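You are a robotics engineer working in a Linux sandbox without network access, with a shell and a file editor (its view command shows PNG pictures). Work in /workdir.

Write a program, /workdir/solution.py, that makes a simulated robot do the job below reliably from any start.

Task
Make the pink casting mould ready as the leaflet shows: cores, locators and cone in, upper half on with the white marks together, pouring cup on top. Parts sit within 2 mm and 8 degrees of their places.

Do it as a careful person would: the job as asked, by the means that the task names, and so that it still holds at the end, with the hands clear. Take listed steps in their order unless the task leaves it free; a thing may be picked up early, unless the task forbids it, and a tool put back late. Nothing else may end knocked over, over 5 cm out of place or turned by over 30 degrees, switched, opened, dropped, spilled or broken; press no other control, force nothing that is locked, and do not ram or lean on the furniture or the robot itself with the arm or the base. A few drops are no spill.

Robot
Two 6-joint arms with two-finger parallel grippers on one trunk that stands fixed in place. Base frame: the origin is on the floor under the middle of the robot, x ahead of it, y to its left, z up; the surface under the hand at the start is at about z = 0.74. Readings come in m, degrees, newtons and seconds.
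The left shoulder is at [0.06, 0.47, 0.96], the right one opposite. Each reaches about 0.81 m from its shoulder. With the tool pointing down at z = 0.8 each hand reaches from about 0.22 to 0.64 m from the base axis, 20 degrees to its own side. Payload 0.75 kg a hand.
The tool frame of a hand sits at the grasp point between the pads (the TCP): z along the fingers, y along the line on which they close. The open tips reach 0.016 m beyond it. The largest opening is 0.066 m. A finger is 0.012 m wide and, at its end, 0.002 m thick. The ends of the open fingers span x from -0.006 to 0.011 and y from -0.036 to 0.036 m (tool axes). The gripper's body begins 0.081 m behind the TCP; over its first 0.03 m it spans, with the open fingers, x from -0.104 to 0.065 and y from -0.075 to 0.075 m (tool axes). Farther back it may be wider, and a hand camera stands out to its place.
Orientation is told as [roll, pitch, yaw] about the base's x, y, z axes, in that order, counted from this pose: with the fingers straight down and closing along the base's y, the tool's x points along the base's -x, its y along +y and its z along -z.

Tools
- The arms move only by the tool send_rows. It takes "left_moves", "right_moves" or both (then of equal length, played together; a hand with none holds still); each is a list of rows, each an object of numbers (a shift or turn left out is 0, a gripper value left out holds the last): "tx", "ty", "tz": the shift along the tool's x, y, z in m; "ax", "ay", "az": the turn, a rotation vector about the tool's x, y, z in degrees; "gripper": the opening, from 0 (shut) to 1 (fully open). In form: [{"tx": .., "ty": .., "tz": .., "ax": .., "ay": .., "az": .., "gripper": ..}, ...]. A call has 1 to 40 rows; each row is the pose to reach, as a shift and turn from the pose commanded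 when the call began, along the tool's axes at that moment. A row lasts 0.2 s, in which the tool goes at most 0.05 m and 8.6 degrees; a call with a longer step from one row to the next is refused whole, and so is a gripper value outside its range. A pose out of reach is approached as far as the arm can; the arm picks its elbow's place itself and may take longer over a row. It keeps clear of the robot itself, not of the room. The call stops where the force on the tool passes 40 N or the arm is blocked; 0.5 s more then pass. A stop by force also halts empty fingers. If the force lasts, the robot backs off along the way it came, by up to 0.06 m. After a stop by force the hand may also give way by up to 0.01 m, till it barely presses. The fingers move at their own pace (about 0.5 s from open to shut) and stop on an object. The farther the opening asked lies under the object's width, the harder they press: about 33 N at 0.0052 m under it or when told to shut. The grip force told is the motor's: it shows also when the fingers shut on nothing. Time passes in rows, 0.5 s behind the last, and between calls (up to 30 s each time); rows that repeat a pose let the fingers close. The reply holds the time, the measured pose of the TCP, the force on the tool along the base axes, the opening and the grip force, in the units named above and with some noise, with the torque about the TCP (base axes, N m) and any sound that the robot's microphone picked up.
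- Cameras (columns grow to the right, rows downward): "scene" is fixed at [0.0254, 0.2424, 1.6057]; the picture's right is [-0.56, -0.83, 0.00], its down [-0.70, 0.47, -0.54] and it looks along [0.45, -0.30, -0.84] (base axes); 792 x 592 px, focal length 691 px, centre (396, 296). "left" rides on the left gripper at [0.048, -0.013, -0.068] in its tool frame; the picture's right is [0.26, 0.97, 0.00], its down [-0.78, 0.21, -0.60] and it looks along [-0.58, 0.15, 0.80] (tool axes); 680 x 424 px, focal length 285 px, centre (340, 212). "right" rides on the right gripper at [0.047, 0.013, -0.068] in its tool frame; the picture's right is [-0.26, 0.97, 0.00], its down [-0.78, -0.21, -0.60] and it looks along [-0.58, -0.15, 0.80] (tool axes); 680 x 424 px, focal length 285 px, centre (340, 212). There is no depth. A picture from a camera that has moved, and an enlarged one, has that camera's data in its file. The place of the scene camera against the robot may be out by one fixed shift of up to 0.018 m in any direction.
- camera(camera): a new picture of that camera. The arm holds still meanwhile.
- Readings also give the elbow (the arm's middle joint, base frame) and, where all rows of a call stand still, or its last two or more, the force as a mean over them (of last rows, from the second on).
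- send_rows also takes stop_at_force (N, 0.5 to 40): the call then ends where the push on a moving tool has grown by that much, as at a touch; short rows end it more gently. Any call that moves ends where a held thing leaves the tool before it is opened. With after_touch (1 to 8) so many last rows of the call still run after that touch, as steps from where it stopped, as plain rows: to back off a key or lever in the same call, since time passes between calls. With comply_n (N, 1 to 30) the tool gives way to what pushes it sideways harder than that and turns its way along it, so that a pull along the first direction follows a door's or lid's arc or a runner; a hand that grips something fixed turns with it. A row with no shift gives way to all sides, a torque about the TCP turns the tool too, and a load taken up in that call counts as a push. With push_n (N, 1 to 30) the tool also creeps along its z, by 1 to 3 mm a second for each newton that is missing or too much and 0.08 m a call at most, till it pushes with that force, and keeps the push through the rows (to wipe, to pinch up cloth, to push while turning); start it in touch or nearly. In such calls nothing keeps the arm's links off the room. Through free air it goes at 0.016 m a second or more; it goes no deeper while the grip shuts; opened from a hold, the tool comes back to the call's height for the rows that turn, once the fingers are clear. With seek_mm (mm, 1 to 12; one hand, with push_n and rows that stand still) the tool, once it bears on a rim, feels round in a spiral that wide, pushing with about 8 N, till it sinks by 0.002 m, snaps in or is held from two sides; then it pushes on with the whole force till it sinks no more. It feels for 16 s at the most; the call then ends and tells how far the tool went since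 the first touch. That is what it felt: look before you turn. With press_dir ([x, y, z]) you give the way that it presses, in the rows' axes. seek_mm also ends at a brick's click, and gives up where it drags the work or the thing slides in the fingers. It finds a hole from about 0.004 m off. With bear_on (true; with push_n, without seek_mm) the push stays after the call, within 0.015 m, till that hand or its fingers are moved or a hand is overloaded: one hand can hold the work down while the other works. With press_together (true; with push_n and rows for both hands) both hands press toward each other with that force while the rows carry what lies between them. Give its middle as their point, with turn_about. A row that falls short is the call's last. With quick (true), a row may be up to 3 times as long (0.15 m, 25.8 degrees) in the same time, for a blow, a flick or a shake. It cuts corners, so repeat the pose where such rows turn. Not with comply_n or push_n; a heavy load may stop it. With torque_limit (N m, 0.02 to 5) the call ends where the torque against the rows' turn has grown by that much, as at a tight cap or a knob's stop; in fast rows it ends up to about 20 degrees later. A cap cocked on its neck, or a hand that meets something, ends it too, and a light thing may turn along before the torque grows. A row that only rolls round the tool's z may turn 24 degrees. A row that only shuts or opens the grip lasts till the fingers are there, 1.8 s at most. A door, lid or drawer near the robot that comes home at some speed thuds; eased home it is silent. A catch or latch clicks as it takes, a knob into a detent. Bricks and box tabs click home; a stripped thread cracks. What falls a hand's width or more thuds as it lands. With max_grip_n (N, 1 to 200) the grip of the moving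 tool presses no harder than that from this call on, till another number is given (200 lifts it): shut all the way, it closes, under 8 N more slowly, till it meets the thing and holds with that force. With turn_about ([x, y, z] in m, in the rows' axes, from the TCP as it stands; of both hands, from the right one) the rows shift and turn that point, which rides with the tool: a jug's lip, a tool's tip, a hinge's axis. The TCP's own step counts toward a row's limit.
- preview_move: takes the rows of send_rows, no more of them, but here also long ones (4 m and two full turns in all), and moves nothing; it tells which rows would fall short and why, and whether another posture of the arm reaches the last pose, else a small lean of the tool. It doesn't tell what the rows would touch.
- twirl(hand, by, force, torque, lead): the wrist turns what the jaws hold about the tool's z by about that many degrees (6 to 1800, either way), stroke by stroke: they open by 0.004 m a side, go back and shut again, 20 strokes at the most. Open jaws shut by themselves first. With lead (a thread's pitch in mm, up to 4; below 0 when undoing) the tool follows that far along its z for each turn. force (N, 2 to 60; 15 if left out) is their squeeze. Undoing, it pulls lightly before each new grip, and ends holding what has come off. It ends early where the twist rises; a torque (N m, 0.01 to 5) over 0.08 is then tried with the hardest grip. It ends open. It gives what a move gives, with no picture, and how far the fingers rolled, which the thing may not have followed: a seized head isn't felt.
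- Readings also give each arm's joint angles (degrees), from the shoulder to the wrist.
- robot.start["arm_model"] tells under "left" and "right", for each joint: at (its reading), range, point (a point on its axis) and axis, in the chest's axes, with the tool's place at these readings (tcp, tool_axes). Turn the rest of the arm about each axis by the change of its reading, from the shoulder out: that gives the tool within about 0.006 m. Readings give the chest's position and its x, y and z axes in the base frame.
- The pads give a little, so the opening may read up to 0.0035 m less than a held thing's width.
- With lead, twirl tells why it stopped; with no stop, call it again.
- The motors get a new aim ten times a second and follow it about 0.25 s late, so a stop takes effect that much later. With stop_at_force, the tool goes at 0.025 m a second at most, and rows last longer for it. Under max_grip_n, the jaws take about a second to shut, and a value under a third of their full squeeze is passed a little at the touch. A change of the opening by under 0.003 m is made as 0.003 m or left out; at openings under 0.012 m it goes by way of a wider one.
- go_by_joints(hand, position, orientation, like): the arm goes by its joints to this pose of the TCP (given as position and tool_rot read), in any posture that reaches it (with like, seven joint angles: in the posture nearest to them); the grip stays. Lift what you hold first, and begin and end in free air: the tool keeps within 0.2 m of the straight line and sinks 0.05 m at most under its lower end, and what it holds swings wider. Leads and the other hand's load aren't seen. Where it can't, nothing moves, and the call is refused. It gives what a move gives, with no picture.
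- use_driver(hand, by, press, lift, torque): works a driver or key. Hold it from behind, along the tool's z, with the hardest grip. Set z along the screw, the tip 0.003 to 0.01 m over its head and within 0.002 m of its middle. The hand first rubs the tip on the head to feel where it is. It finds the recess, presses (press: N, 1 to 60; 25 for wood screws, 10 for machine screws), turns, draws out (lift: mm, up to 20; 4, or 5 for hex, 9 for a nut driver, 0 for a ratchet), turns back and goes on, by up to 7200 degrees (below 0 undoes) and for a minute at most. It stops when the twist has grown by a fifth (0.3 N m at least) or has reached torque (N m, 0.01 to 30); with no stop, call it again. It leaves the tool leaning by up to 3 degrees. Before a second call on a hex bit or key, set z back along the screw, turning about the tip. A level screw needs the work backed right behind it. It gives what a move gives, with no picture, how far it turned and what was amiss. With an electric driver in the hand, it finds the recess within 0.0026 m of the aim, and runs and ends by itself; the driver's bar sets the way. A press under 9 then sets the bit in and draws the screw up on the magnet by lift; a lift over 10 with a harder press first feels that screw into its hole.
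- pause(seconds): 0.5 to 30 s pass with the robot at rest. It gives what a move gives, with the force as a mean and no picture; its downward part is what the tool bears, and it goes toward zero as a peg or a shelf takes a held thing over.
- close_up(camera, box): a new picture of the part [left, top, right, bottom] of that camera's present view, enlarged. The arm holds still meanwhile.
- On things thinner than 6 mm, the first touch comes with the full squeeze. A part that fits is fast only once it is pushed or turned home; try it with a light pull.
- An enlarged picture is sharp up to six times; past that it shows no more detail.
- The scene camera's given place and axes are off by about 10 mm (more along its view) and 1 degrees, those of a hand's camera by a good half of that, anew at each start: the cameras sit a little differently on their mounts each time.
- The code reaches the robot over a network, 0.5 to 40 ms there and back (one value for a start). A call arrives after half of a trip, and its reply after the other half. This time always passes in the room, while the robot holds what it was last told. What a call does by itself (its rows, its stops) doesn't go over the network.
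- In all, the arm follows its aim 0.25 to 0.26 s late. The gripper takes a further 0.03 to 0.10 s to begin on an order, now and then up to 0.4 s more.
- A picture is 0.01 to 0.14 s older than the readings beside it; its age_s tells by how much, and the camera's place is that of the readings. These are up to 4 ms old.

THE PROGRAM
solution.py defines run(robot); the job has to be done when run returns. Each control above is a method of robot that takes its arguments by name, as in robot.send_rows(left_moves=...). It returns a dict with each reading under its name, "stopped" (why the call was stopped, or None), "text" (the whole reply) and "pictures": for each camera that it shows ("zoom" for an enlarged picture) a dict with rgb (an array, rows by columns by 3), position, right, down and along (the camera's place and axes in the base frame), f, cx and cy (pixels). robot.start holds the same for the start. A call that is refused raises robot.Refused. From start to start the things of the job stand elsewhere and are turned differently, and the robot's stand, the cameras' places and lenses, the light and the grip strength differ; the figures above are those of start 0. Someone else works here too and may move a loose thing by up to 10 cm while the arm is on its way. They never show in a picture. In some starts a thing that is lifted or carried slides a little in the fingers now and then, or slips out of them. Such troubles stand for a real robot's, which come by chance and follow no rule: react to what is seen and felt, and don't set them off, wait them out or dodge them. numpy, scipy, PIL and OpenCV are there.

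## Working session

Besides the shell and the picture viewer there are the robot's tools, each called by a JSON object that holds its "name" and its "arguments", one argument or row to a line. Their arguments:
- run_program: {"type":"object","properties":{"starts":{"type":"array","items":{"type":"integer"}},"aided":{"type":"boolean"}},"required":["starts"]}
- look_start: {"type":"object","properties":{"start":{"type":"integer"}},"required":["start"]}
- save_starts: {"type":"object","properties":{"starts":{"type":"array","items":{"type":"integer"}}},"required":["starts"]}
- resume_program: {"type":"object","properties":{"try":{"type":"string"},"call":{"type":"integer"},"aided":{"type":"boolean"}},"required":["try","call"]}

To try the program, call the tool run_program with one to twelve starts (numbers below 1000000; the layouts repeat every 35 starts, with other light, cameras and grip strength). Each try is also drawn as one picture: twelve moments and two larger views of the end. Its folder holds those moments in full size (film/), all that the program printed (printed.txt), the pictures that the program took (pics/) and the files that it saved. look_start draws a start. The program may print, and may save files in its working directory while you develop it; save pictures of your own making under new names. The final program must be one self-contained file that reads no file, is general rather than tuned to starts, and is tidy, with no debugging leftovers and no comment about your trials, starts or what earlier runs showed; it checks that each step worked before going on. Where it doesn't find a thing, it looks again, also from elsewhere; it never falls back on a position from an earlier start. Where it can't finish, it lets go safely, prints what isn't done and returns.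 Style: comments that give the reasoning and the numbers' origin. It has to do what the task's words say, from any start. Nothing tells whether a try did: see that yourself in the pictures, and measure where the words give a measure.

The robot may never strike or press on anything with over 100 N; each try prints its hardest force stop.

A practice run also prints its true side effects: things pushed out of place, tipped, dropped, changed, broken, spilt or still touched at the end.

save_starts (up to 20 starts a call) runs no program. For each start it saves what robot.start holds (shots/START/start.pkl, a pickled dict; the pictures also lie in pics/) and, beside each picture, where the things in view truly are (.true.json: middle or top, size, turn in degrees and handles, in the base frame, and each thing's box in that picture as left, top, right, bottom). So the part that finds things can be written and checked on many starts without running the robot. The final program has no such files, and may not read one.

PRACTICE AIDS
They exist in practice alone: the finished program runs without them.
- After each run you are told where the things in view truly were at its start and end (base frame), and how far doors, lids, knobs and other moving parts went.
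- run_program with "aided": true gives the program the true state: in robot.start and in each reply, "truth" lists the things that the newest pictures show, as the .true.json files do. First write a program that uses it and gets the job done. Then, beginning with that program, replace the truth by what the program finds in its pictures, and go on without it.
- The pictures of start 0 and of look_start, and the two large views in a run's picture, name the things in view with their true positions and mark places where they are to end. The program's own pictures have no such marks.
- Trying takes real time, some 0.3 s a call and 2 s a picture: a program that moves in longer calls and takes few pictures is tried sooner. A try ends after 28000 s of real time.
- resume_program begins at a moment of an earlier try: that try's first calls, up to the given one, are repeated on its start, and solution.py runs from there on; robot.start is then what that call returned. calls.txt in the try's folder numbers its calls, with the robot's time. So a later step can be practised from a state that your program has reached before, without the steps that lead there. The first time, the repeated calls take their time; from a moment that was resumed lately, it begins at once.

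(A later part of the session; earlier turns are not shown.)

```bash
cd /workdir && wc -l src/*.py && grep -v TEXT runs/030_start80/log.txt | awk '$1+0>=250' | head -200
```

```text
   179 src/a_geometry.py
   162 src/b_shapes.py
   341 src/c_vision.py
   182 src/c_wparts.py
   342 src/d_arm.py
   245 src/e_space.py
   205 src/f_plan.py
   406 src/g_scene.py
   319 src/h_job.py
  2381 total
 253   learn right [ 0.3 -0.1  0.  -0.1 -0.1 -0.1] True
 253   seated drop core True 0.52 0.55 0.3 1.1 TRUE [2.3 1.7 0. ] t0
 253 PICK drop core [275. 223. 751.] lean 0 left tilt 0 camup roll -0 width 12.7 
 257   confirm drop core 0.82 True [ 0.2  0.3  0.6 -0.  -0.   0.5] TRUE [-0.8 -2.  -0.6] t0
 260   settle [-0.6  1.7 -0.1] -> [-1.   0.4 -1.   0.  -0.1  0.2] 1
 262   gap 11.6
 263   held 0.82 0.81 0.61 [-0.  -0.2  0.4 -0.   0.2  0.8] gap 11.6 TRUE [-1.  -3.3  0.1] t0
 264   carried [ 0.2 -0.1  0.6 -0.   0.2  0.2] tq 7.3
 265   held 0.73 0.73 0.55 [-0.2  0.   0.2  0.1  0.2 -0.2] gap 11.6 TRUE [-2.2 -0.5 -0.3] t0
 265 SET DOWN drop core [240.  10. 751.] lean 0 tilt 0
 270   at [ 0.  -1.   0.  -0.  -0.  -0.2]
 270 PICK drop core [240.   9. 751.] lean 0 right tilt 0 camup roll 0 width 12.7 
 277   confirm drop core 0.76 True [ 0.2 -0.8 -0.2  0.   0.   1.1] TRUE [-2.4  1.2  0.2] t0
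 280   settle [ 1.  -1.   0.3] -> [-0.2 -0.5 -0.3 -0.1 -0.2  0.2] 1
 282   gap 11.6
 283   held 0.76 0.65 0.64 [ 0.5  0.1 -0.1 -0.   0.3 -1.2] gap 11.6 TRUE [-2.2  0.5  0.2] t0
 283 INSERT drop core [-36.8  36.8 -10. ] tilt 0 camdown
 284   carried [-2.6 -2.8 -2.6  0.   0.3 -0.1] tq 8.2
 285   learn right [ 0.   0.4  0.3 -0.  -0.  -0. ] True
 287   held 0.76 0.76 0.76 [-0.1  0.   0.2  0.   0.4  1.4] gap 11.6 TRUE [-2.   2.  -0.6] t0
 288   learn right [ 0.3 -0.  -0.1 -0.  -0.  -0. ] True
 293   swing from [1.4 0.1 5. ] calls 4 to [-0.3 -0.3  4.6]
 295   held 0.70 0.71 0.43 [-0.3 -0.   0.4  0.1 -0.4  0.2] gap 11.6 TRUE [-1.5  1.7  0.1] t1
 295   down True [0.2 0.  0.4] [-0.1  0.3 -0.   0.6  0.2 -0.4] [-0.8, -1.2, 4.8] TRUE [-1.5  1.7  0.1] t1
 299   learn right [-0.2  0.   0.3 -0.1 -0.   0. ] True
 299   seated drop core True 0.53 0.55 0.3 2.1 TRUE [-1.4  1.8  0. ] t0
 299 PICK round core [425.  87. 763.] lean 0 left tilt 0 camup roll -0 width 14.0 
 303   confirm round core 0.80 True [-0.2  0.6  0.1  0.   0.   0. ] TRUE [ 0.3 -0.5 -0.1] t0
 305   settle [-0.7 -0.5  0.3] -> [-0.7 -0.5  0.3 -0.2 -0.1 -0.1] 0
 307   gap 12.4
 308   held 0.87 0.86 0.87 [-0.6  0.   0.4  0.2  0.6 -0. ] gap 12.4 TRUE [ 0.6 -0.8  0.6] t0
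 308 INSERT round core [  0. -56. -10.] tilt 1 camdown
 309   carried [ 0.4  0.  -1.   0.2  0.2  0.2] tq 8.2
 310   learn left [-0.3  0.5 -0.  -0.1  0.  -0. ] True
 312   held 0.83 0.83 0.83 [-0.1  0.   0.2  0.   0.1 -0. ] gap 12.4 TRUE [-0.4 -0.6  0.7] t1
 313   learn left [ 0.1  0.3 -0.2 -0.1 -0.  -0. ] True
 315   swing from [ 0.4 -0.8  3.1] calls 2 to [-0.4 -0.   5.3]
 317   held 0.91 0.91 0.24 [ 0.3 -0.  -0.2 -0.1  0.8  0. ] gap 12.4 TRUE [ 0.8 -0.6  0.5] t1
 317   down True [-0.7 -0.  -0.5] [-0.6  0.4 -0.3  1.1 -0.1  0.1] [0.8, 0.2, 4.5] TRUE [ 0.8 -0.6  0.5] t1
 321   learn left [ 0.3  0.3  0.5 -0.  -0.  -0. ] True
 321   seated round core True 0.86 0.86 0.3 1.1 TRUE [ 0.3 -0.2  0. ] t0
 321 PICK round core [440. 203. 763.] lean 0 left tilt 5 camup roll 0 width 13.9 
 323   confirm round core 0.87 True [ 0.4  0.1 -0.3  0.   0.   0. ] TRUE [ 0.1 -0.4  0.3] t0
 325   settle [-0.6  0.7 -0.4] -> [-0.6  0.7 -0.4 -0.2 -0.   0.1] 0
 327   gap 12.7
 328   held 0.91 0.92 0.92 [ 0.3  0.4  0.6 -0.8  1.3 -0.1] gap 12.7 TRUE [ 1.  -0.6  1.6] t1
 328 INSERT round core [ 56.   0. -10.] tilt 4 camup
 329   carried [-0.5  0.8 -1.7 -0.   0.3 -0.1] tq 8.2
 330   learn left [-0.  -0.4 -0.  -0.2  0.2  0. ] True
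 332   held 0.89 0.88 0.89 [ 0.1  0.  -0.1 -0.1  0.1 -0. ] gap 12.7 TRUE [ 0.7 -0.2  1.5] t1
 333   learn left [-0.1 -0.1 -0.1 -0.   0.1 -0.1] True
 338   swing from [-0.  -1.1  5. ] calls 5 to [ 0.8 -1.7  8.6]
 340 restate left [ 0.  -0.4 -0.4  0.1  0.  -0.1]
 341   push [ 0.  -0.2  0.3  0.1  0.1  0. ] dt 3
 343 STOPPED send_rows stopped in row 4 (left hand): it sank and bears again, or is held from two sides; the commanded pose is now the measured one
 343 restate left [ 0.  -0.4 -0.4  0.1  0.  -0.1]
 344   seek [-3.8  3.4 -6.1  0.3 -0.4  0.3] dt 10
 347   held 0.56 0.67 0.97 [ 2.  -0.2 -1.3  0.2 14.2 -0.1] gap 12.7 TRUE [ 1.1 -0.8  0.4] t14
 347   down False [-3.   1.6  2.1] [  0.9  -0.9   3.9  -7.7 -12.3   0.3] [0.1, 0.4, 7.3] TRUE [ 1.1 -0.8  0.4] t14
 347 CANNOT PUT
 347 CANNOT PUT
 349   held 0.80 0.80 0.80 [ 0.2 -0.1 -0.2  0.3 -0.2 -0.1] gap 12.7 TRUE [-0.1 -0.6 -0.1] t12
 349 INSERT round core [ 56.  -0. -10.] tilt 10 camdown
 351   carried [ 1.2 -1.5  7.5 -0.8 -0.5 -0.1] tq 8.2
 352   learn left [-3.8  2.1 -0.1 -0.2 -0.  -0.9] False
 352   learn left [ 0.   0.  -0.2 -0.2 -0.  -0. ] True
 353   held 0.93 0.93 0.92 [-0.   0.  -0.1  0.1 -0.7 -0. ] gap 12.7 TRUE [ 0.4 -0.8  0.4] t2
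 353 INSERT round core [-56.   0. -10.] tilt 10 camdown
 354   carried [-0.2  1.5 -1.1  0.1  0.  -0.2] tq 8.1
 355   learn left [-0.4 -0.3  0.1 -0.1  0.  -0.1] True
 357   held 0.93 0.93 0.93 [ 0.1 -0.1 -0.2  0.  -0.1 -0. ] gap 12.7 TRUE [ 0.6 -0.8  0.2] t0
 358   learn left [-0.5  0.2 -0.4 -0.   0.  -0.1] True
 364   swing from [ 3.4 -4.5  7.3] calls 5 to [-0.1  0.5  5.8]
 366   held 1.00 1.00 1.00 [ 0.   0.   0.   0.   0.1 -0. ] gap 12.7 TRUE [ 1.  -0.2  0. ] t0
 366   down True [-0.1  0.7  0.2] [-0.   0.7  0.2  0.6  0.1  0. ] [0.7, -2.1, 4.5] TRUE [ 1.  -0.2  0. ] t0
 370   learn left [ 0.   0.3  0.2 -0.1  0.  -0. ] True
 370   seated round core True 0.78 0.80 0.3 0.8 TRUE [0.7 0.5 0. ] t0
 370 PICK round core [267. 165. 751.] lean 0 left tilt 0 camdown roll 0 width 13.9 
 372   confirm round core 0.85 True [-0.3  0.8 -0.1  0.   0.   0. ] TRUE [ 0.6 -0.6  0.1] t0
 375   settle [1.2 0.  1.2] -> [-0.8  0.4 -1.   0.2  0.2  0.1] 1
 377   gap 12.4
 378   held 0.96 0.96 0.96 [-0.5  0.1  0.5  0.3  0.7 -0. ] gap 12.4 TRUE [1.4 0.  0.2] t0
 378 INSERT round core [  0.  56. -10.] tilt 1 camdown
 379   carried [-0.2 -0.5  0.1  0.  -0.1  0. ] tq 8.1
 380   learn left [ 0.1  0.4 -0.1  0.  -0.1  0. ] True
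 382   held 0.83 0.84 0.83 [ 0.1 -0.   0.1 -0.2  0.2  0. ] gap 12.4 TRUE [ 0.6 -0.1  1.3] t1
 383   learn left [-0.3  0.3 -0.6  0.1 -0.  -0.1] True
 387   swing from [ 3.6 -4.4 12.1] calls 3 to [ 3.6 -4.3 18.9]
 388   held 0.92 0.94 0.93 [-0.4  0.3 -1.4 -0.1  0.2  0. ] gap 12.4 TRUE [0.6 0.8 1.1] t1
 388   down False [ 3.6 -4.3 18.9] [ 3.5 -4.7 20.2 -0.8 -0.9  0.2] [-4.4, 4.6, 17.3] TRUE [0.6 0.8 1.1] t1
 390   held 0.80 0.81 0.61 [ 0.3 -0.2 -0.5  0.6  0.  -0. ] gap 12.4 TRUE [0.4 0.5 0.6] t1
 391   learn left [ 0.1 -0.  -0.7  0.  -0.  -0. ] True
 397   swing from [ 3.1 -3.6 13.3] calls 5 to [ 3.6 -4.4 20.7]
 398   held 0.92 0.92 0.95 [-0.   0.1 -0.  -0.   0.2  0. ] gap 12.4 TRUE [1.2 0.8 0.8] t1
 398   down False [ 3.6 -4.4 20.7] [ 3.7 -4.5 20.7 -1.  -0.8  0.1] [-5.1, 5.4, 18.5] TRUE [1.2 0.8 0.8] t1
 400   held 0.85 0.86 0.55 [ 0.  -0.1 -0.2  0.6 -0.2 -0. ] gap 12.4 TRUE [ 0.8 -0.1  0.3] t2
 401   learn left [ 0.3 -0.  -0.4 -0.  -0.  -0. ] True
 407   swing from [ 3.4 -4.2 13.2] calls 5 to [ 2.7 -3.4 21. ]
 408   held 0.93 0.92 0.92 [ 0.3 -0.  -0.4 -0.5  0.6  0. ] gap 12.4 TRUE [ 0.7 -0.5 -0.1] t2
 408   down False [ 2.7 -3.4 21. ] [ 3.1 -3.2 21.4 -0.9 -1.6  0.1] [-2.6, 3.5, 19.1] TRUE [ 0.7 -0.5 -0.1] t2
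 410   held 0.84 0.84 0.58 [-0.4  0.1  0.4 -0.1 -0.5  0. ] gap 12.4 TRUE [1.  0.4 0.9] t2
 411   learn left [-0.1 -0.  -0.  -0.  -0.  -0. ] True
 414   swing from [ 2.9 -3.2 12.4] calls 2 to [ 2.8 -3.2 19.4]
 415   held 0.93 0.92 0.92 [-0.   0.1 -1.3 -0.5 -0.2  0. ] gap 12.4 TRUE [1.1 0.5 0.3] t2
 415   down False [ 2.8 -3.2 19.4] [ 2.8 -3.4 20.7 -1.4 -1.  -0.1] [-2.1, 2.2, 19.5] TRUE [1.1 0.5 0.3] t2
 417   held 0.80 0.80 0.54 [ 0.1 -0.1 -0.1  0.3  0.1 -0. ] gap 12.4 TRUE [1.3 0.2 0.9] t2
 418   learn left [-0.2  0.  -0.1 -0.  -0.   0. ] True
 422   swing from [ 3.  -3.6 12.4] calls 3 to [ 2.7 -3.6 18.8]
 423   held 0.95 0.90 0.96 [-0.3  0.2 -1.4 -0.4 -0.2  0. ] gap 12.4 TRUE [1.5 0.2 0.8] t1
 423   down False [ 2.7 -3.6 18.8] [ 2.6 -4.1 20.2 -1.2 -0.9  0.4] [-2.9, 3.4, 19.0] TRUE [1.5 0.2 0.8] t1
 424 ASIDE round core
 425   carried [ 0.3 -1.1  0.5  0.1  0.2 -0. ] tq 5.9
 425 SET DOWN round core [320. 160. 763.] lean 0 tilt 1
 430   at [ 0.4  0.1  0.   0.  -0.  -0. ]
 430 LOSE round core [320. 160. 763.] lean 0
 430 examine [320.4 160.1 763. ]
 435   recognise round core [321. 160. 763.] lean 1 0.66 TRUE [ 0.8 -0.1  0.1] t0
 435 PICK round core [321. 160. 763.] lean 0 left tilt 0 camdown roll -0 width 14.0 
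 437   confirm round core 0.76 True [ 0.1 -0.3  0.2  0.   0.   0. ] TRUE [ 0.7  0.2 -0.2] t0
 440   settle [ 1.5 -0.2  0.1] -> [-0.9 -0.  -0.2  0.1 -0.  -0.4] 1
 442   gap 12.7
 443   held 0.90 0.89 0.89 [ 0.1 -0.   0.2  0.2  0.8  0. ] gap 12.7 TRUE [ 1.  -0.4 -0.4] t0
 443 INSERT round core [  0.  56. -10.] tilt 1 camdown
 444   carried [-0.5  0.6 -1.   0.1  0.2 -0.1] tq 8.1
 445   learn left [0.2 0.  0.4 0.  0.1 0. ] True
 447   held 0.78 0.78 0.78 [ 1.   0.  -0.6  0.5  7.5  0. ] gap 12.7 TRUE [ 0.3 -0.6 -0.4] t6
 448   learn left [-0.1 -0.  -0.5  0.1  0.2  0. ] True
 451   swing from [ 2.7 -3.7 13.9] calls 2 to [ 3.9 -6.5 20.5]
 452   held 0.98 0.98 0.98 [ 0.2  0.1 -0.4 -0.1  5.8  0. ] gap 12.7 TRUE [0.  0.4 0.4] t5
 452   down False [ 3.9 -6.5 20.5] [ 3.4 -5.3 20.9  3.7  1.6 -0. ] [-0.9, 0.4, 18.1] TRUE [0.  0.4 0.4] t5
 454   held 0.86 0.85 0.86 [ 0.4 -0.  -0.6 -0.2  2.   0. ] gap 12.7 TRUE [ 0.8 -0.2 -0. ] t1
 455   learn left [-0.1 -0.2  0.2 -0.   0.1 -0.1] True
 461   swing from [ 3.4 -4.1 13.4] calls 5 to [ 3.  -4.6 20.9]
 462   held 0.99 1.00 1.00 [-0.   0.1 -0.2 -0.3  1.6  0.1] gap 12.7 TRUE [ 0.9 -0.3 -0.2] t1
 462   down False [ 3.  -4.6 20.9] [ 2.9 -4.2 21.1  0.4 -0.3 -0. ] [-0.7, 1.5, 17.3] TRUE [ 0.9 -0.3 -0.2] t1
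 464   held 0.84 0.84 0.84 [ 0.2 -0.1 -0.2 -0.   0.2  0. ] gap 12.7 TRUE [ 0.5 -0.4 -0.1] t1
 465   learn left [-0.2 -0.2  0.1 -0.   0.1 -0.1] True
 471   swing from [ 3.8 -4.9 12.4] calls 5 to [ 3.8 -4.8 20.5]
 472   held 0.99 0.99 0.87 [-0.2  0.1 -0.1 -0.   4.8 -0. ] gap 12.7 TRUE [-0.1  0.1  0.3] t4
 472   down False [ 3.8 -4.8 20.5] [ 3.5 -4.1 20.7  3.2  1.7  0.6] [-3.0, 3.6, 17.6] TRUE [-0.1  0.1  0.3] t4
 474   held 0.75 0.75 0.36 [ 0.5 -0.1 -0.8  0.   2.7 -0. ] gap 12.7 TRUE [ 1.1 -0.5  0. ] t2
 475   learn left [-0.2 -0.   0.3 -0.   0.  -0.1] True
 480   swing from [ 4.2 -4.5 13.1] calls 4 to [ 4.  -5.5 20.3]
 481   held 1.00 1.00 0.58 [-0.4  0.1 -0.3 -0.   3.7 -0. ] gap 12.7 TRUE [0.6 0.7 0.1] t3
 481   down False [ 4.  -5.5 20.3] [ 3.9 -5.  20.7  2.1  1.2  0.2] [-3.2, 2.8, 18.3] TRUE [0.6 0.7 0.1] t3
 483   held 0.80 0.80 0.57 [ 0.4 -0.1 -0.7 -0.1  2.3  0.1] gap 12.7 TRUE [0.8 0.1 0. ] t1
 484   learn left [-0.2 -0.1  0.2 -0.1 -0.  -0.1] True
 490   swing from [ 4.3 -5.5 11.9] calls 5 to [ 3.5 -4.2 20.3]
 491   held 1.00 1.00 0.89 [-0.3  0.  -0.2  0.   4.  -0. ] gap 12.7 TRUE [0.1 0.6 0.3] t4
 491   down False [ 3.5 -4.2 20.3] [ 3.2 -3.7 20.7  2.8  1.8  0.2] [-2.1, 3.1, 17.3] TRUE [0.1 0.6 0.3] t4
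 492 ASIDE round core
 494   carried [ 0.  -0.1  0.6 -0.1 -0.  -0.2] tq 5.0
 494 SET DOWN round core [320. 160. 763.] lean 0 tilt 35
 499   at [ 0.   0.2  0.   0.  -0.   0. ]
 499 LOSE round core [320. 160. 763.] lean 0
 499 examine [320.  160.2 763. ]
 504   recognise round core [321. 161. 762.] lean 0 0.78 TRUE [ 0.6 -0.8  0.6] t0
 504 PICK round core [321. 161. 763.] lean 0 left tilt 0 camdown roll 0 width 14.0 
 507   confirm round core 0.82 True [-0.2  0.2 -0.4  0.   0.   0. ] TRUE [ 0.8 -0.9  0.4] t0
 509   settle [-0.1  0.4  0.9] -> [-0.1  0.4  0.9  0.   0.1  0.2] 0
 511   gap 12.4
 512   held 0.94 0.94 0.94 [-0.5  0.1  0.1 -0.   0.8  0. ] gap 12.4 TRUE [ 0.6 -0.4  0.9] t0
 512 INSERT round core [  0.  56. -10.] tilt 1 camdown
 513   carried [-0.6 -0.3 -1.4  0.1  0.1 -0. ] tq 8.1
 514   learn left [ 0.2 -0.   0.4 -0.1 -0.1  0.1] True
 516   held 0.90 0.91 0.91 [ 0.7 -0.2 -0.8  0.7  4.1 -0. ] gap 12.4 TRUE [ 0.3 -0.1 -0.3] t3
 517   learn left [ 0.2  0.2 -0.4 -0.1  0.1 -0. ] True
 520   swing from [ 2.8 -3.7 13.7] calls 2 to [ 2.7 -5.6 20.7]
 521   held 1.00 1.00 1.00 [ 0.   0.1 -0.5 -0.2  2.6  0. ] gap 12.4 TRUE [ 0.7 -0.4  0.2] t3
 521   down False [ 2.7 -5.6 20.7] [ 3.  -5.1 21.2  1.3 -1.8 -0.1] [-3.5, 3.1, 17.6] TRUE [ 0.7 -0.4  0.2] t3
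 523   held 0.87 0.88 0.58 [ 0.4 -0.1 -0.4  0.3  1.3 -0. ] gap 12.7 TRUE [ 0.3 -0.7 -0.1] t1
 524   learn left [-0.   0.1  0.1 -0.1 -0.  -0. ] True
 528   swing from [ 3.8 -4.2 13.3] calls 3 to [ 2.3 -4.7 20.7]
 529   held 1.00 1.00 1.00 [-0.2  0.1 -0.2  0.   1.4 -0. ] gap 12.7 TRUE [ 0.3 -0.2  0.1] t1
 529   down False [ 2.3 -4.7 20.7] [ 2.5 -4.6 20.9 -0.1 -1.   0.2] [0.0, 0.3, 18.8] TRUE [ 0.3 -0.2  0.1] t1
 531   held 0.85 0.85 0.55 [ 0.4 -0.  -0.6  0.   2.5 -0. ] gap 12.7 TRUE [ 0.1 -0.2  0. ] t2
 532   learn left [ 0.1  0.2 -0.8 -0.1  0.  -0. ] True
 535   swing from [ 2.7 -3.6 14. ] calls 2 to [ 2.7 -5.5 20.6]
 536   held 1.00 1.00 1.00 [-0.7  0.1 -0.6  0.   2.1 -0. ] gap 12.7 TRUE [ 1.  -0.   0.3] t3
 536   down False [ 2.7 -5.5 20.6] [ 2.7 -5.6 21.4  0.8 -1.4  0.2] [-1.4, 1.1, 19.9] TRUE [ 1.  -0.   0.3] t3
 538   held 0.78 0.78 0.55 [ 0.5 -0.  -0.7 -0.2  1.6  0.1] gap 12.7 TRUE [ 0.5 -0.8  0.2] t2
 539   learn left [ 0.   0.1 -0.1 -0.1 -0.1 -0. ] True
 542   swing from [ 3.2 -2.9 12.8] calls 2 to [ 3.  -4.6 18.4]
 543   held 1.00 1.00 1.00 [-1.5  0.2 -1.6  0.   2.2 -0. ] gap 12.7 TRUE [0.8 1.4 0.7] t2
 543   down False [ 3.  -4.6 18.4] [ 3.  -5.1 20.4  0.8 -1.   0.2] [-4.1, 4.7, 19.1] TRUE [0.8 1.4 0.7] t2
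 545   held 0.78 0.78 0.44 [ 0.7  0.  -0.7 -0.4  0.8  0.1] gap 12.7 TRUE [0.4 0.1 0.6] t1
 546   learn left [-0.1  0.1 -0.1 -0.   0.   0. ] True
 551   swing from [ 4.  -4.8 12.2] calls 4 to [ 3.5 -3.7 19.7]
 552   held 0.94 0.94 0.95 [-0.8  0.  -0.5 -0.   1.   0. ] gap 12.7 TRUE [0.4 1.4 0.6] t1
 552   down False [ 3.5 -3.7 19.7] [ 3.4 -4.1 20.4 -0.  -0.8  0.4] [-3.8, 2.7, 18.9] TRUE [0.4 1.4 0.6] t1
 553 ASIDE round core
 554   carried [-1.  -0.1 -0.6 -0.   0.1 -0.3] tq 5.5
 554 SET DOWN round core [320. 160. 763.] lean 0 tilt 20
 559   at [ 1.4 -1.   0.   0.   0.  -0.3]
 559 LOSE round core [321. 159. 763.] lean 0
 559 examine [321.4 159.  763. ]
 564   recognise round core [322. 160. 762.] lean 0 0.78 TRUE [ 0.7 -0.5  0.5] t0
 564 PICK round core [322. 160. 763.] lean 0 left tilt 0 camdown roll 0 width 13.9 
 566   confirm round core 0.83 True [-0.2  0.2  0.   0.   0.   0. ] TRUE [ 1.  -0.6 -0. ] t0
 569   settle [-1.   0.8 -0.4] -> [-0.5  0.7 -0.4  0.1  0.1  0.1] 1
```

```bash
cd /workdir && cat src/h_job.py
```

```text
# ---------------------------------------------------------------------------
# The job
# ---------------------------------------------------------------------------

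class Job:
    def __init__(self, robot):
        self.scene = Scene(robot)
        self.mishaps = (Blocked, robot.Refused)
        self.arm = None
        # The part in the hand, in the hand's frame; the grip's width; where it may be set down.
        self.held, self.width, self.stages = None, 0.0, None
        # Since a part last went home: the hand's poses in the grips tried, and the steps left.
        self.grips, self.patience = [], 0
        self.ready_to_close = False

    def undone(self):
        return [kind for kind in LEAFLET_ORDER if self.scene.empty_seats(kind)]

    def work(self):
        """Take one step after another. A part needs two, and two more for each change of grip."""
        seated, stopped = -1, False
        while self.undone():
            if len(self.scene.seated) > seated:
                seated, self.patience, self.grips = len(self.scene.seated), 60, []
            self.patience -= 1
            if self.patience < 0:
                raise GivenUp("too many tries have failed")
            try:
                if stopped:
                    self.back_off()
                stopped = False
                self.step(self.undone()[0])
            except self.mishaps:
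                stopped = True

    def step(self, kind):
        scene = self.scene
        if not scene.calibrated:
            scene.prepare()
        elif self.held:
            self.deliver()
        elif not scene.mapped:
            scene.map_bench()
        elif scene.covered:
            self.fetch(UPPER)
        elif kind is UPPER and not self.ready_to_close:
            self.ready_to_close = scene.inspect() and self.undone()[0] is UPPER
        else:
            self.fetch(kind)

    def back_off(self):
        for arm in self.scene.unparked:
            arm.line(shift(z=30) @ arm.hand, 10)
            arm.restate_aim()

    def fetch(self, kind):
        scene = self.scene
        if not scene.lying_about(kind):
            scene.search(kind)
        seats = [scene.mould @ seat for seat in scene.empty_seats(kind)]
        if not seats:
            return
        hand = origin(scene.unparked[0].hand)
        parts = sorted(scene.lying_about(kind), key=lambda part: length(part.middle - hand))
        spots = scene.bench.free_spots(scene.ground(), kind)
        for part in parts:
            ground = scene.ground(without=part)
            plan = plan_transfer(scene.arms, kind, part.frame, seats, spots, ground, self.grips)
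            if plan:
                self.arm, hand, self.width, part.frame, targets, left = plan
                self.stages = targets[len(seats):], left[len(seats):]
                return self.pick(part, hand)
        for part in parts if kind is not UPPER else []:
            plan = plan_pinch(scene.arms, kind, part.frame, scene.ground(without=part), self.grips)
            if plan:
                (self.arm, hand, self.width), self.stages = plan, None
                return self.pick(part, hand)
        if not parts:
            raise GivenUp(f"no {kind.name} can be found")
        # If there is no way to reach a part, most likely it or the bench has been misjudged.
        scene.mapped = False
        self.patience -= 11

    def pick(self, part, hand):
        scene, arm = self.scene, self.arm
        scene.use(arm)
        self.grips.append(hand)
        ground, hold = scene.ground(), inverse(part.frame) @ hand
        # From 40 mm up the part shows between the open fingers.
        rise = np.clip(10 - ground.clearance(hand, hand_points(WIDEST_GAP)), 40, 70)
        travel(arm, shift(z=rise) @ hand, ground, WIDEST_GAP)
        seen = scene.confirm(arm, part)
        if seen is None:
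            return scene.lose(part)
        hand = seen.frame @ hold
        arm.grip(opening_for(self.width))
        arm.line(hand, 7)
        arm.settle(hand, 1.2, 4)
        # The pads centre the part and square it up; the rest of the hand's miss stays.
        miss = step_between(np.eye(4), inverse(arm.hand) @ hand) * [1, 0, 1, 0, 1, 1]
        arm.grip(0)
        if not self.gripping():
            self.let_go()
            return scene.lose(part)
        scene.loose.remove(part)
        self.held = Part(part.kind, nudged(np.eye(4), miss) @ inverse(hold))
        arm.load = part.kind.mass
        self.lift(seen.frame)

    def lift(self, frame):
        """Lift the part from this pose. A heavy one goes up to its full height at once, as the
        arm may be too weak for that farther out; if it doesn't rise, it isn't dragged along."""
        arm = self.arm
        up = shift(z=max(MOULD_TOP + 42 - origin(frame)[Z] if arm.load else 0, 30)) @ arm.hand
        for _ in range(3):
            arm.line(up, 8)
            if origin(up)[Z] - origin(arm.hand)[Z] < 10:
                return
        self.scene.lose(self.set_down(frame))

    def gripping(self):
        """The thinnest part is 13 mm across, and the pads give by up to 3.5 mm."""
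        return 7 < self.arm.gap < self.width + 3

    def let_go(self):
        arm = self.arm
        arm.follow(arm.angles[None], free=False)
        arm.grip(max(opening_for(self.width), arm.gap + 8))
        self.held, arm.load = None, 0.0
        arm.line(shift(z=35) @ arm.hand, 8)

    def see_held(self, sunk=-1):
        """Measure how the part sits in the fingers; gives the fit's score."""
        arm, kind = self.arm, self.held.kind
        part, solid = self.held.carried_by(arm.hand), Above(kind.solid, sunk)
        view = arm.picture() if kind is UPPER else arm.picture(part.middle, 1.8 * kind.height)
        (ahead, across, along), up, still = arm.hand[:3, :3].T, part.frame[:3, Z], np.zeros(3)
        # It can slide along the pads and swing between them, but hardly do anything else.
        lever = part.corners.mean(0) - origin(arm.hand) + 4 * along
        freedom = [np.r_[ahead, still], np.r_[0.3 * across, still], np.r_[along, still]]
        turns = [2 * across, 0.5 * np.cross(across, up)] + [4 * up] * (kind is DROP)
        freedom += [np.r_[np.radians(np.cross(turn, lever)), turn] for turn in turns]
        frame, score = fit_solid(solid, part.frame, [view], np.array(freedom), 6, 0.6)
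        for wider in (3, 8):
            found = fit_solid(solid, part.frame, [view], wider * np.array(freedom), 8, 0.6)
            # A wider search always scores a little better, so it counts only if it does so clearly.
            if found[1] > score + 0.08:
                frame, score = found
        marked = turned_to_mark([view], frame) if kind is UPPER else None
        if score > LEAST_SCORE:
            self.held = Part(kind, inverse(arm.hand) @ (frame if marked is None else marked))
        return score

    def hand_for(self, goal, height):
        """The hand's pose that has the held part so high over the goal."""
        return shift(z=height) @ goal @ inverse(self.held.frame)

    def can_put(self, goal):
        """Whether the hand can still bring the part there, now that it may have slid."""
        hands = self.hand_for(goal, 0)[None]
        return np.isfinite(put_costs(self.arm, hands, self.scene.ground(), -2)[0])

    def carry_over(self, goal, height):
        travel(self.arm, self.hand_for(goal, height), self.scene.ground(), held=self.held)

    def deliver(self):
        scene, arm, kind = self.scene, self.arm, self.held.kind
        if not self.gripping():
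            part, self.held, arm.load = self.held.carried_by(arm.hand), None, 0.0
            return scene.lose(part.carried_by(shift(z=BOARD_TOP + 10 - part.middle[Z])))
        too_soon = kind is UPPER and not self.ready_to_close
        if too_soon or self.stages is None or self.see_held() < LEAST_SCORE:
            return self.set_aside()
        seats = [scene.mould @ seat for seat in scene.empty_seats(kind)]
        put = plan_put(arm, kind, self.held.frame, np.concatenate([seats, self.stages[0]]),
                       np.r_[np.zeros(len(seats)), self.stages[1]], scene.ground())
        if put is None:
            return self.set_aside()
        number, goal = put
        if number < len(seats):
            return self.insert(inverse(scene.mould) @ goal)
        self.carry_over(goal, 25)
        self.see_held()
        if self.can_put(goal):
            scene.loose.append(self.set_down(goal))

    def set_down(self, goal):
        """Lower the part the last bit and let go; gives it as it should now stand."""
        arm = self.arm
        arm.line(self.hand_for(goal, 4), 6)
        arm.line(self.hand_for(goal, -1), 2, free=False)
        part = self.held.carried_by(arm.hand).settled()
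        self.let_go()
        return part

    def put_away(self):
        """Set the part down on a free spot within easy reach, if possible so that it rests."""
        scene, part = self.scene, self.held.carried_by(self.arm.hand)
        ground = scene.ground()
        spots = scene.bench.free_spots(ground, part.kind)
        spot, turn = grid(np.arange(len(spots)), np.arange(0, 360, 30.0))
        # Within 480 mm of a shoulder the hand can lean any way.
        far = np.min([length(spots - shoulder) for shoulder in SHOULDERS.values()], 0) - 480
        remoteness = (far.clip(0) / 60)**2 + length(spots - part.middle) / 300
        for posed in (part.righted(), part):
            foot = np.r_[posed.middle[:2], posed.corners[:, Z].min()]
            goals = shift_to(spots[spot]) @ about(Z, turn) @ shift_to(-foot) @ posed.frame
            costs = put_costs(self.arm, self.hand_for(goals, 2), ground, -2) + remoteness[spot]
            if np.isfinite(costs).any():
                self.carry_over(goals[costs.argmin()], 25)
                return self.set_down(goals[costs.argmin()])
        # With no spot in reach, it is lowered onto what lies under it.
        return self.set_down(shift(z=-ground.clearance(np.eye(4), part.skin)) @ part.frame)

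    def set_aside(self):
        """Put the part away and look at it afresh."""
        self.ready_to_close &= self.held.kind is not UPPER
        self.scene.lose(self.put_away())

    def see_mould(self):
        """The lower half's frame as it is seen past the held part, or None."""
        view = self.scene.masked(self.arm.picture(), [self.held.carried_by(self.arm.hand)])
        return self.scene.sight_mould(self.arm, view)

    def insert(self, seat):
        scene, arm, kind = self.scene, self.arm, self.held.kind
        entry, expected = ENTRIES[kind], scene.mould
        # The seated parts stand up to 18 mm over the top.
        self.carry_over(expected @ seat, max(kind.depth, entry) + 22)
        # The upper half hides the lower one; it goes by the look that was taken just before.
        if kind is not UPPER and self.see_mould() is None:
            self.set_aside()
            return scene.find_mould()
        if length(step_between(expected, scene.mould)) > 12:
            return
        for _ in range(3 if kind is UPPER else 5):
            goal = scene.mould @ seat
            if self.can_put(goal):
                arm.line(arm.swung_up(self.hand_for(goal, entry), 5), 5)
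                self.see_held()
                mould = None if kind is UPPER else self.see_mould()
                goal = (scene.mould if mould is None else mould) @ seat
            if not self.can_put(goal) or length(step_between(expected @ seat, goal)) > 12:
                return arm.line(shift(z=22) @ arm.hand, 5)
            if self.enter(goal):
                break
        else:
            if kind is not UPPER:
                arm.line(shift(z=30) @ arm.hand, 5)
                return self.set_aside()
        self.ready_to_close = False
        self.let_go()
        self.check_seat(Part(kind, seat))

    def enter(self, goal):
        """One try at the hole; tells whether the part has gone home."""
        arm, kind = self.arm, self.held.kind
        entry = ENTRIES[kind]
        hover = arm.swung_up(self.hand_for(goal, entry), 5)
        miss = step_between(arm.hand, hover)
        if length(miss[:3] * [1, 1, 0.8]) > 2.5 or length(miss[3:]) > 1.2:
            arm.line(hover, 3)
        arm.swing_in(origin(self.held.frame), origin(goal) + [0, 0, entry - 0.5])
        # The chamfers are 2.3 mm high at most; a part that has got past them is in its hole. One
        # that stands on the rim is pushed, and only then felt in, as a search that begins inside
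        # the hole drags the mould about. From more than a chamfer away it would wander off.
        for how in (dict(push_n=6), dict(push_n=4, seek_mm=4)):
            miss = origin(arm.hand @ self.held.frame) - origin(goal)
            if abs(miss[Z] - entry) < 2.5 and length(miss[:2]) < 2.3:
                arm.press(**how)
        # In its hole it may jam as the hand pulls sideways; a fresh push from there frees it.
        for _ in range(2):
            if 1.3 < self.height_over(goal) < entry - 2:
                arm.line(shift(z=-1.5 - self.height_over(goal)) @ arm.hand, 2.5, free=False)
        # Pressed on the rim, the part may have slid up in the fingers; the picture shows that.
        felt = self.height_over(goal)
        self.see_held(entry if kind is not UPPER else -1)
        seen = self.height_over(goal)
        # It can also wedge itself askew, a little short of its seat.
        askew = seen > 1 and lean(arm.hand @ self.held.frame) > 6
        return max(felt, seen) < min(entry / 2, 4) and not askew

    def height_over(self, goal):
        return origin(self.arm.hand @ self.held.frame)[Z] - origin(goal)[Z]

    def check_seat(self, part):
        """Look at the part that has just been let go in its seat; in doubt, look more closely."""
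        scene = self.scene
        if part.kind in INSERTS:
            view = self.arm.picture()
            mould = scene.sight_mould(self.arm, view)
            if mould is not None and is_seated(part, [view.from_within(mould)]):
                return scene.seated.append(part)
        scene.lose(part.carried_by(scene.mould))

    def finish(self):
        """Leave the hands empty and clear of the work."""
        for _ in range(3):
            try:
                if self.held and self.gripping():
                    self.put_away()
                for arm in list(self.scene.unparked):
                    self.scene.park(arm)
                return
            except self.mishaps:
                continue


def run(robot):
    job = Job(robot)
    try:
        job.work()
    except GivenUp as reason:
        print(f"Giving up: {reason}.")
    job.finish()
    for kind in job.undone():
        print(f"Not done: {len(job.scene.empty_seats(kind))} x {kind.name}")
```

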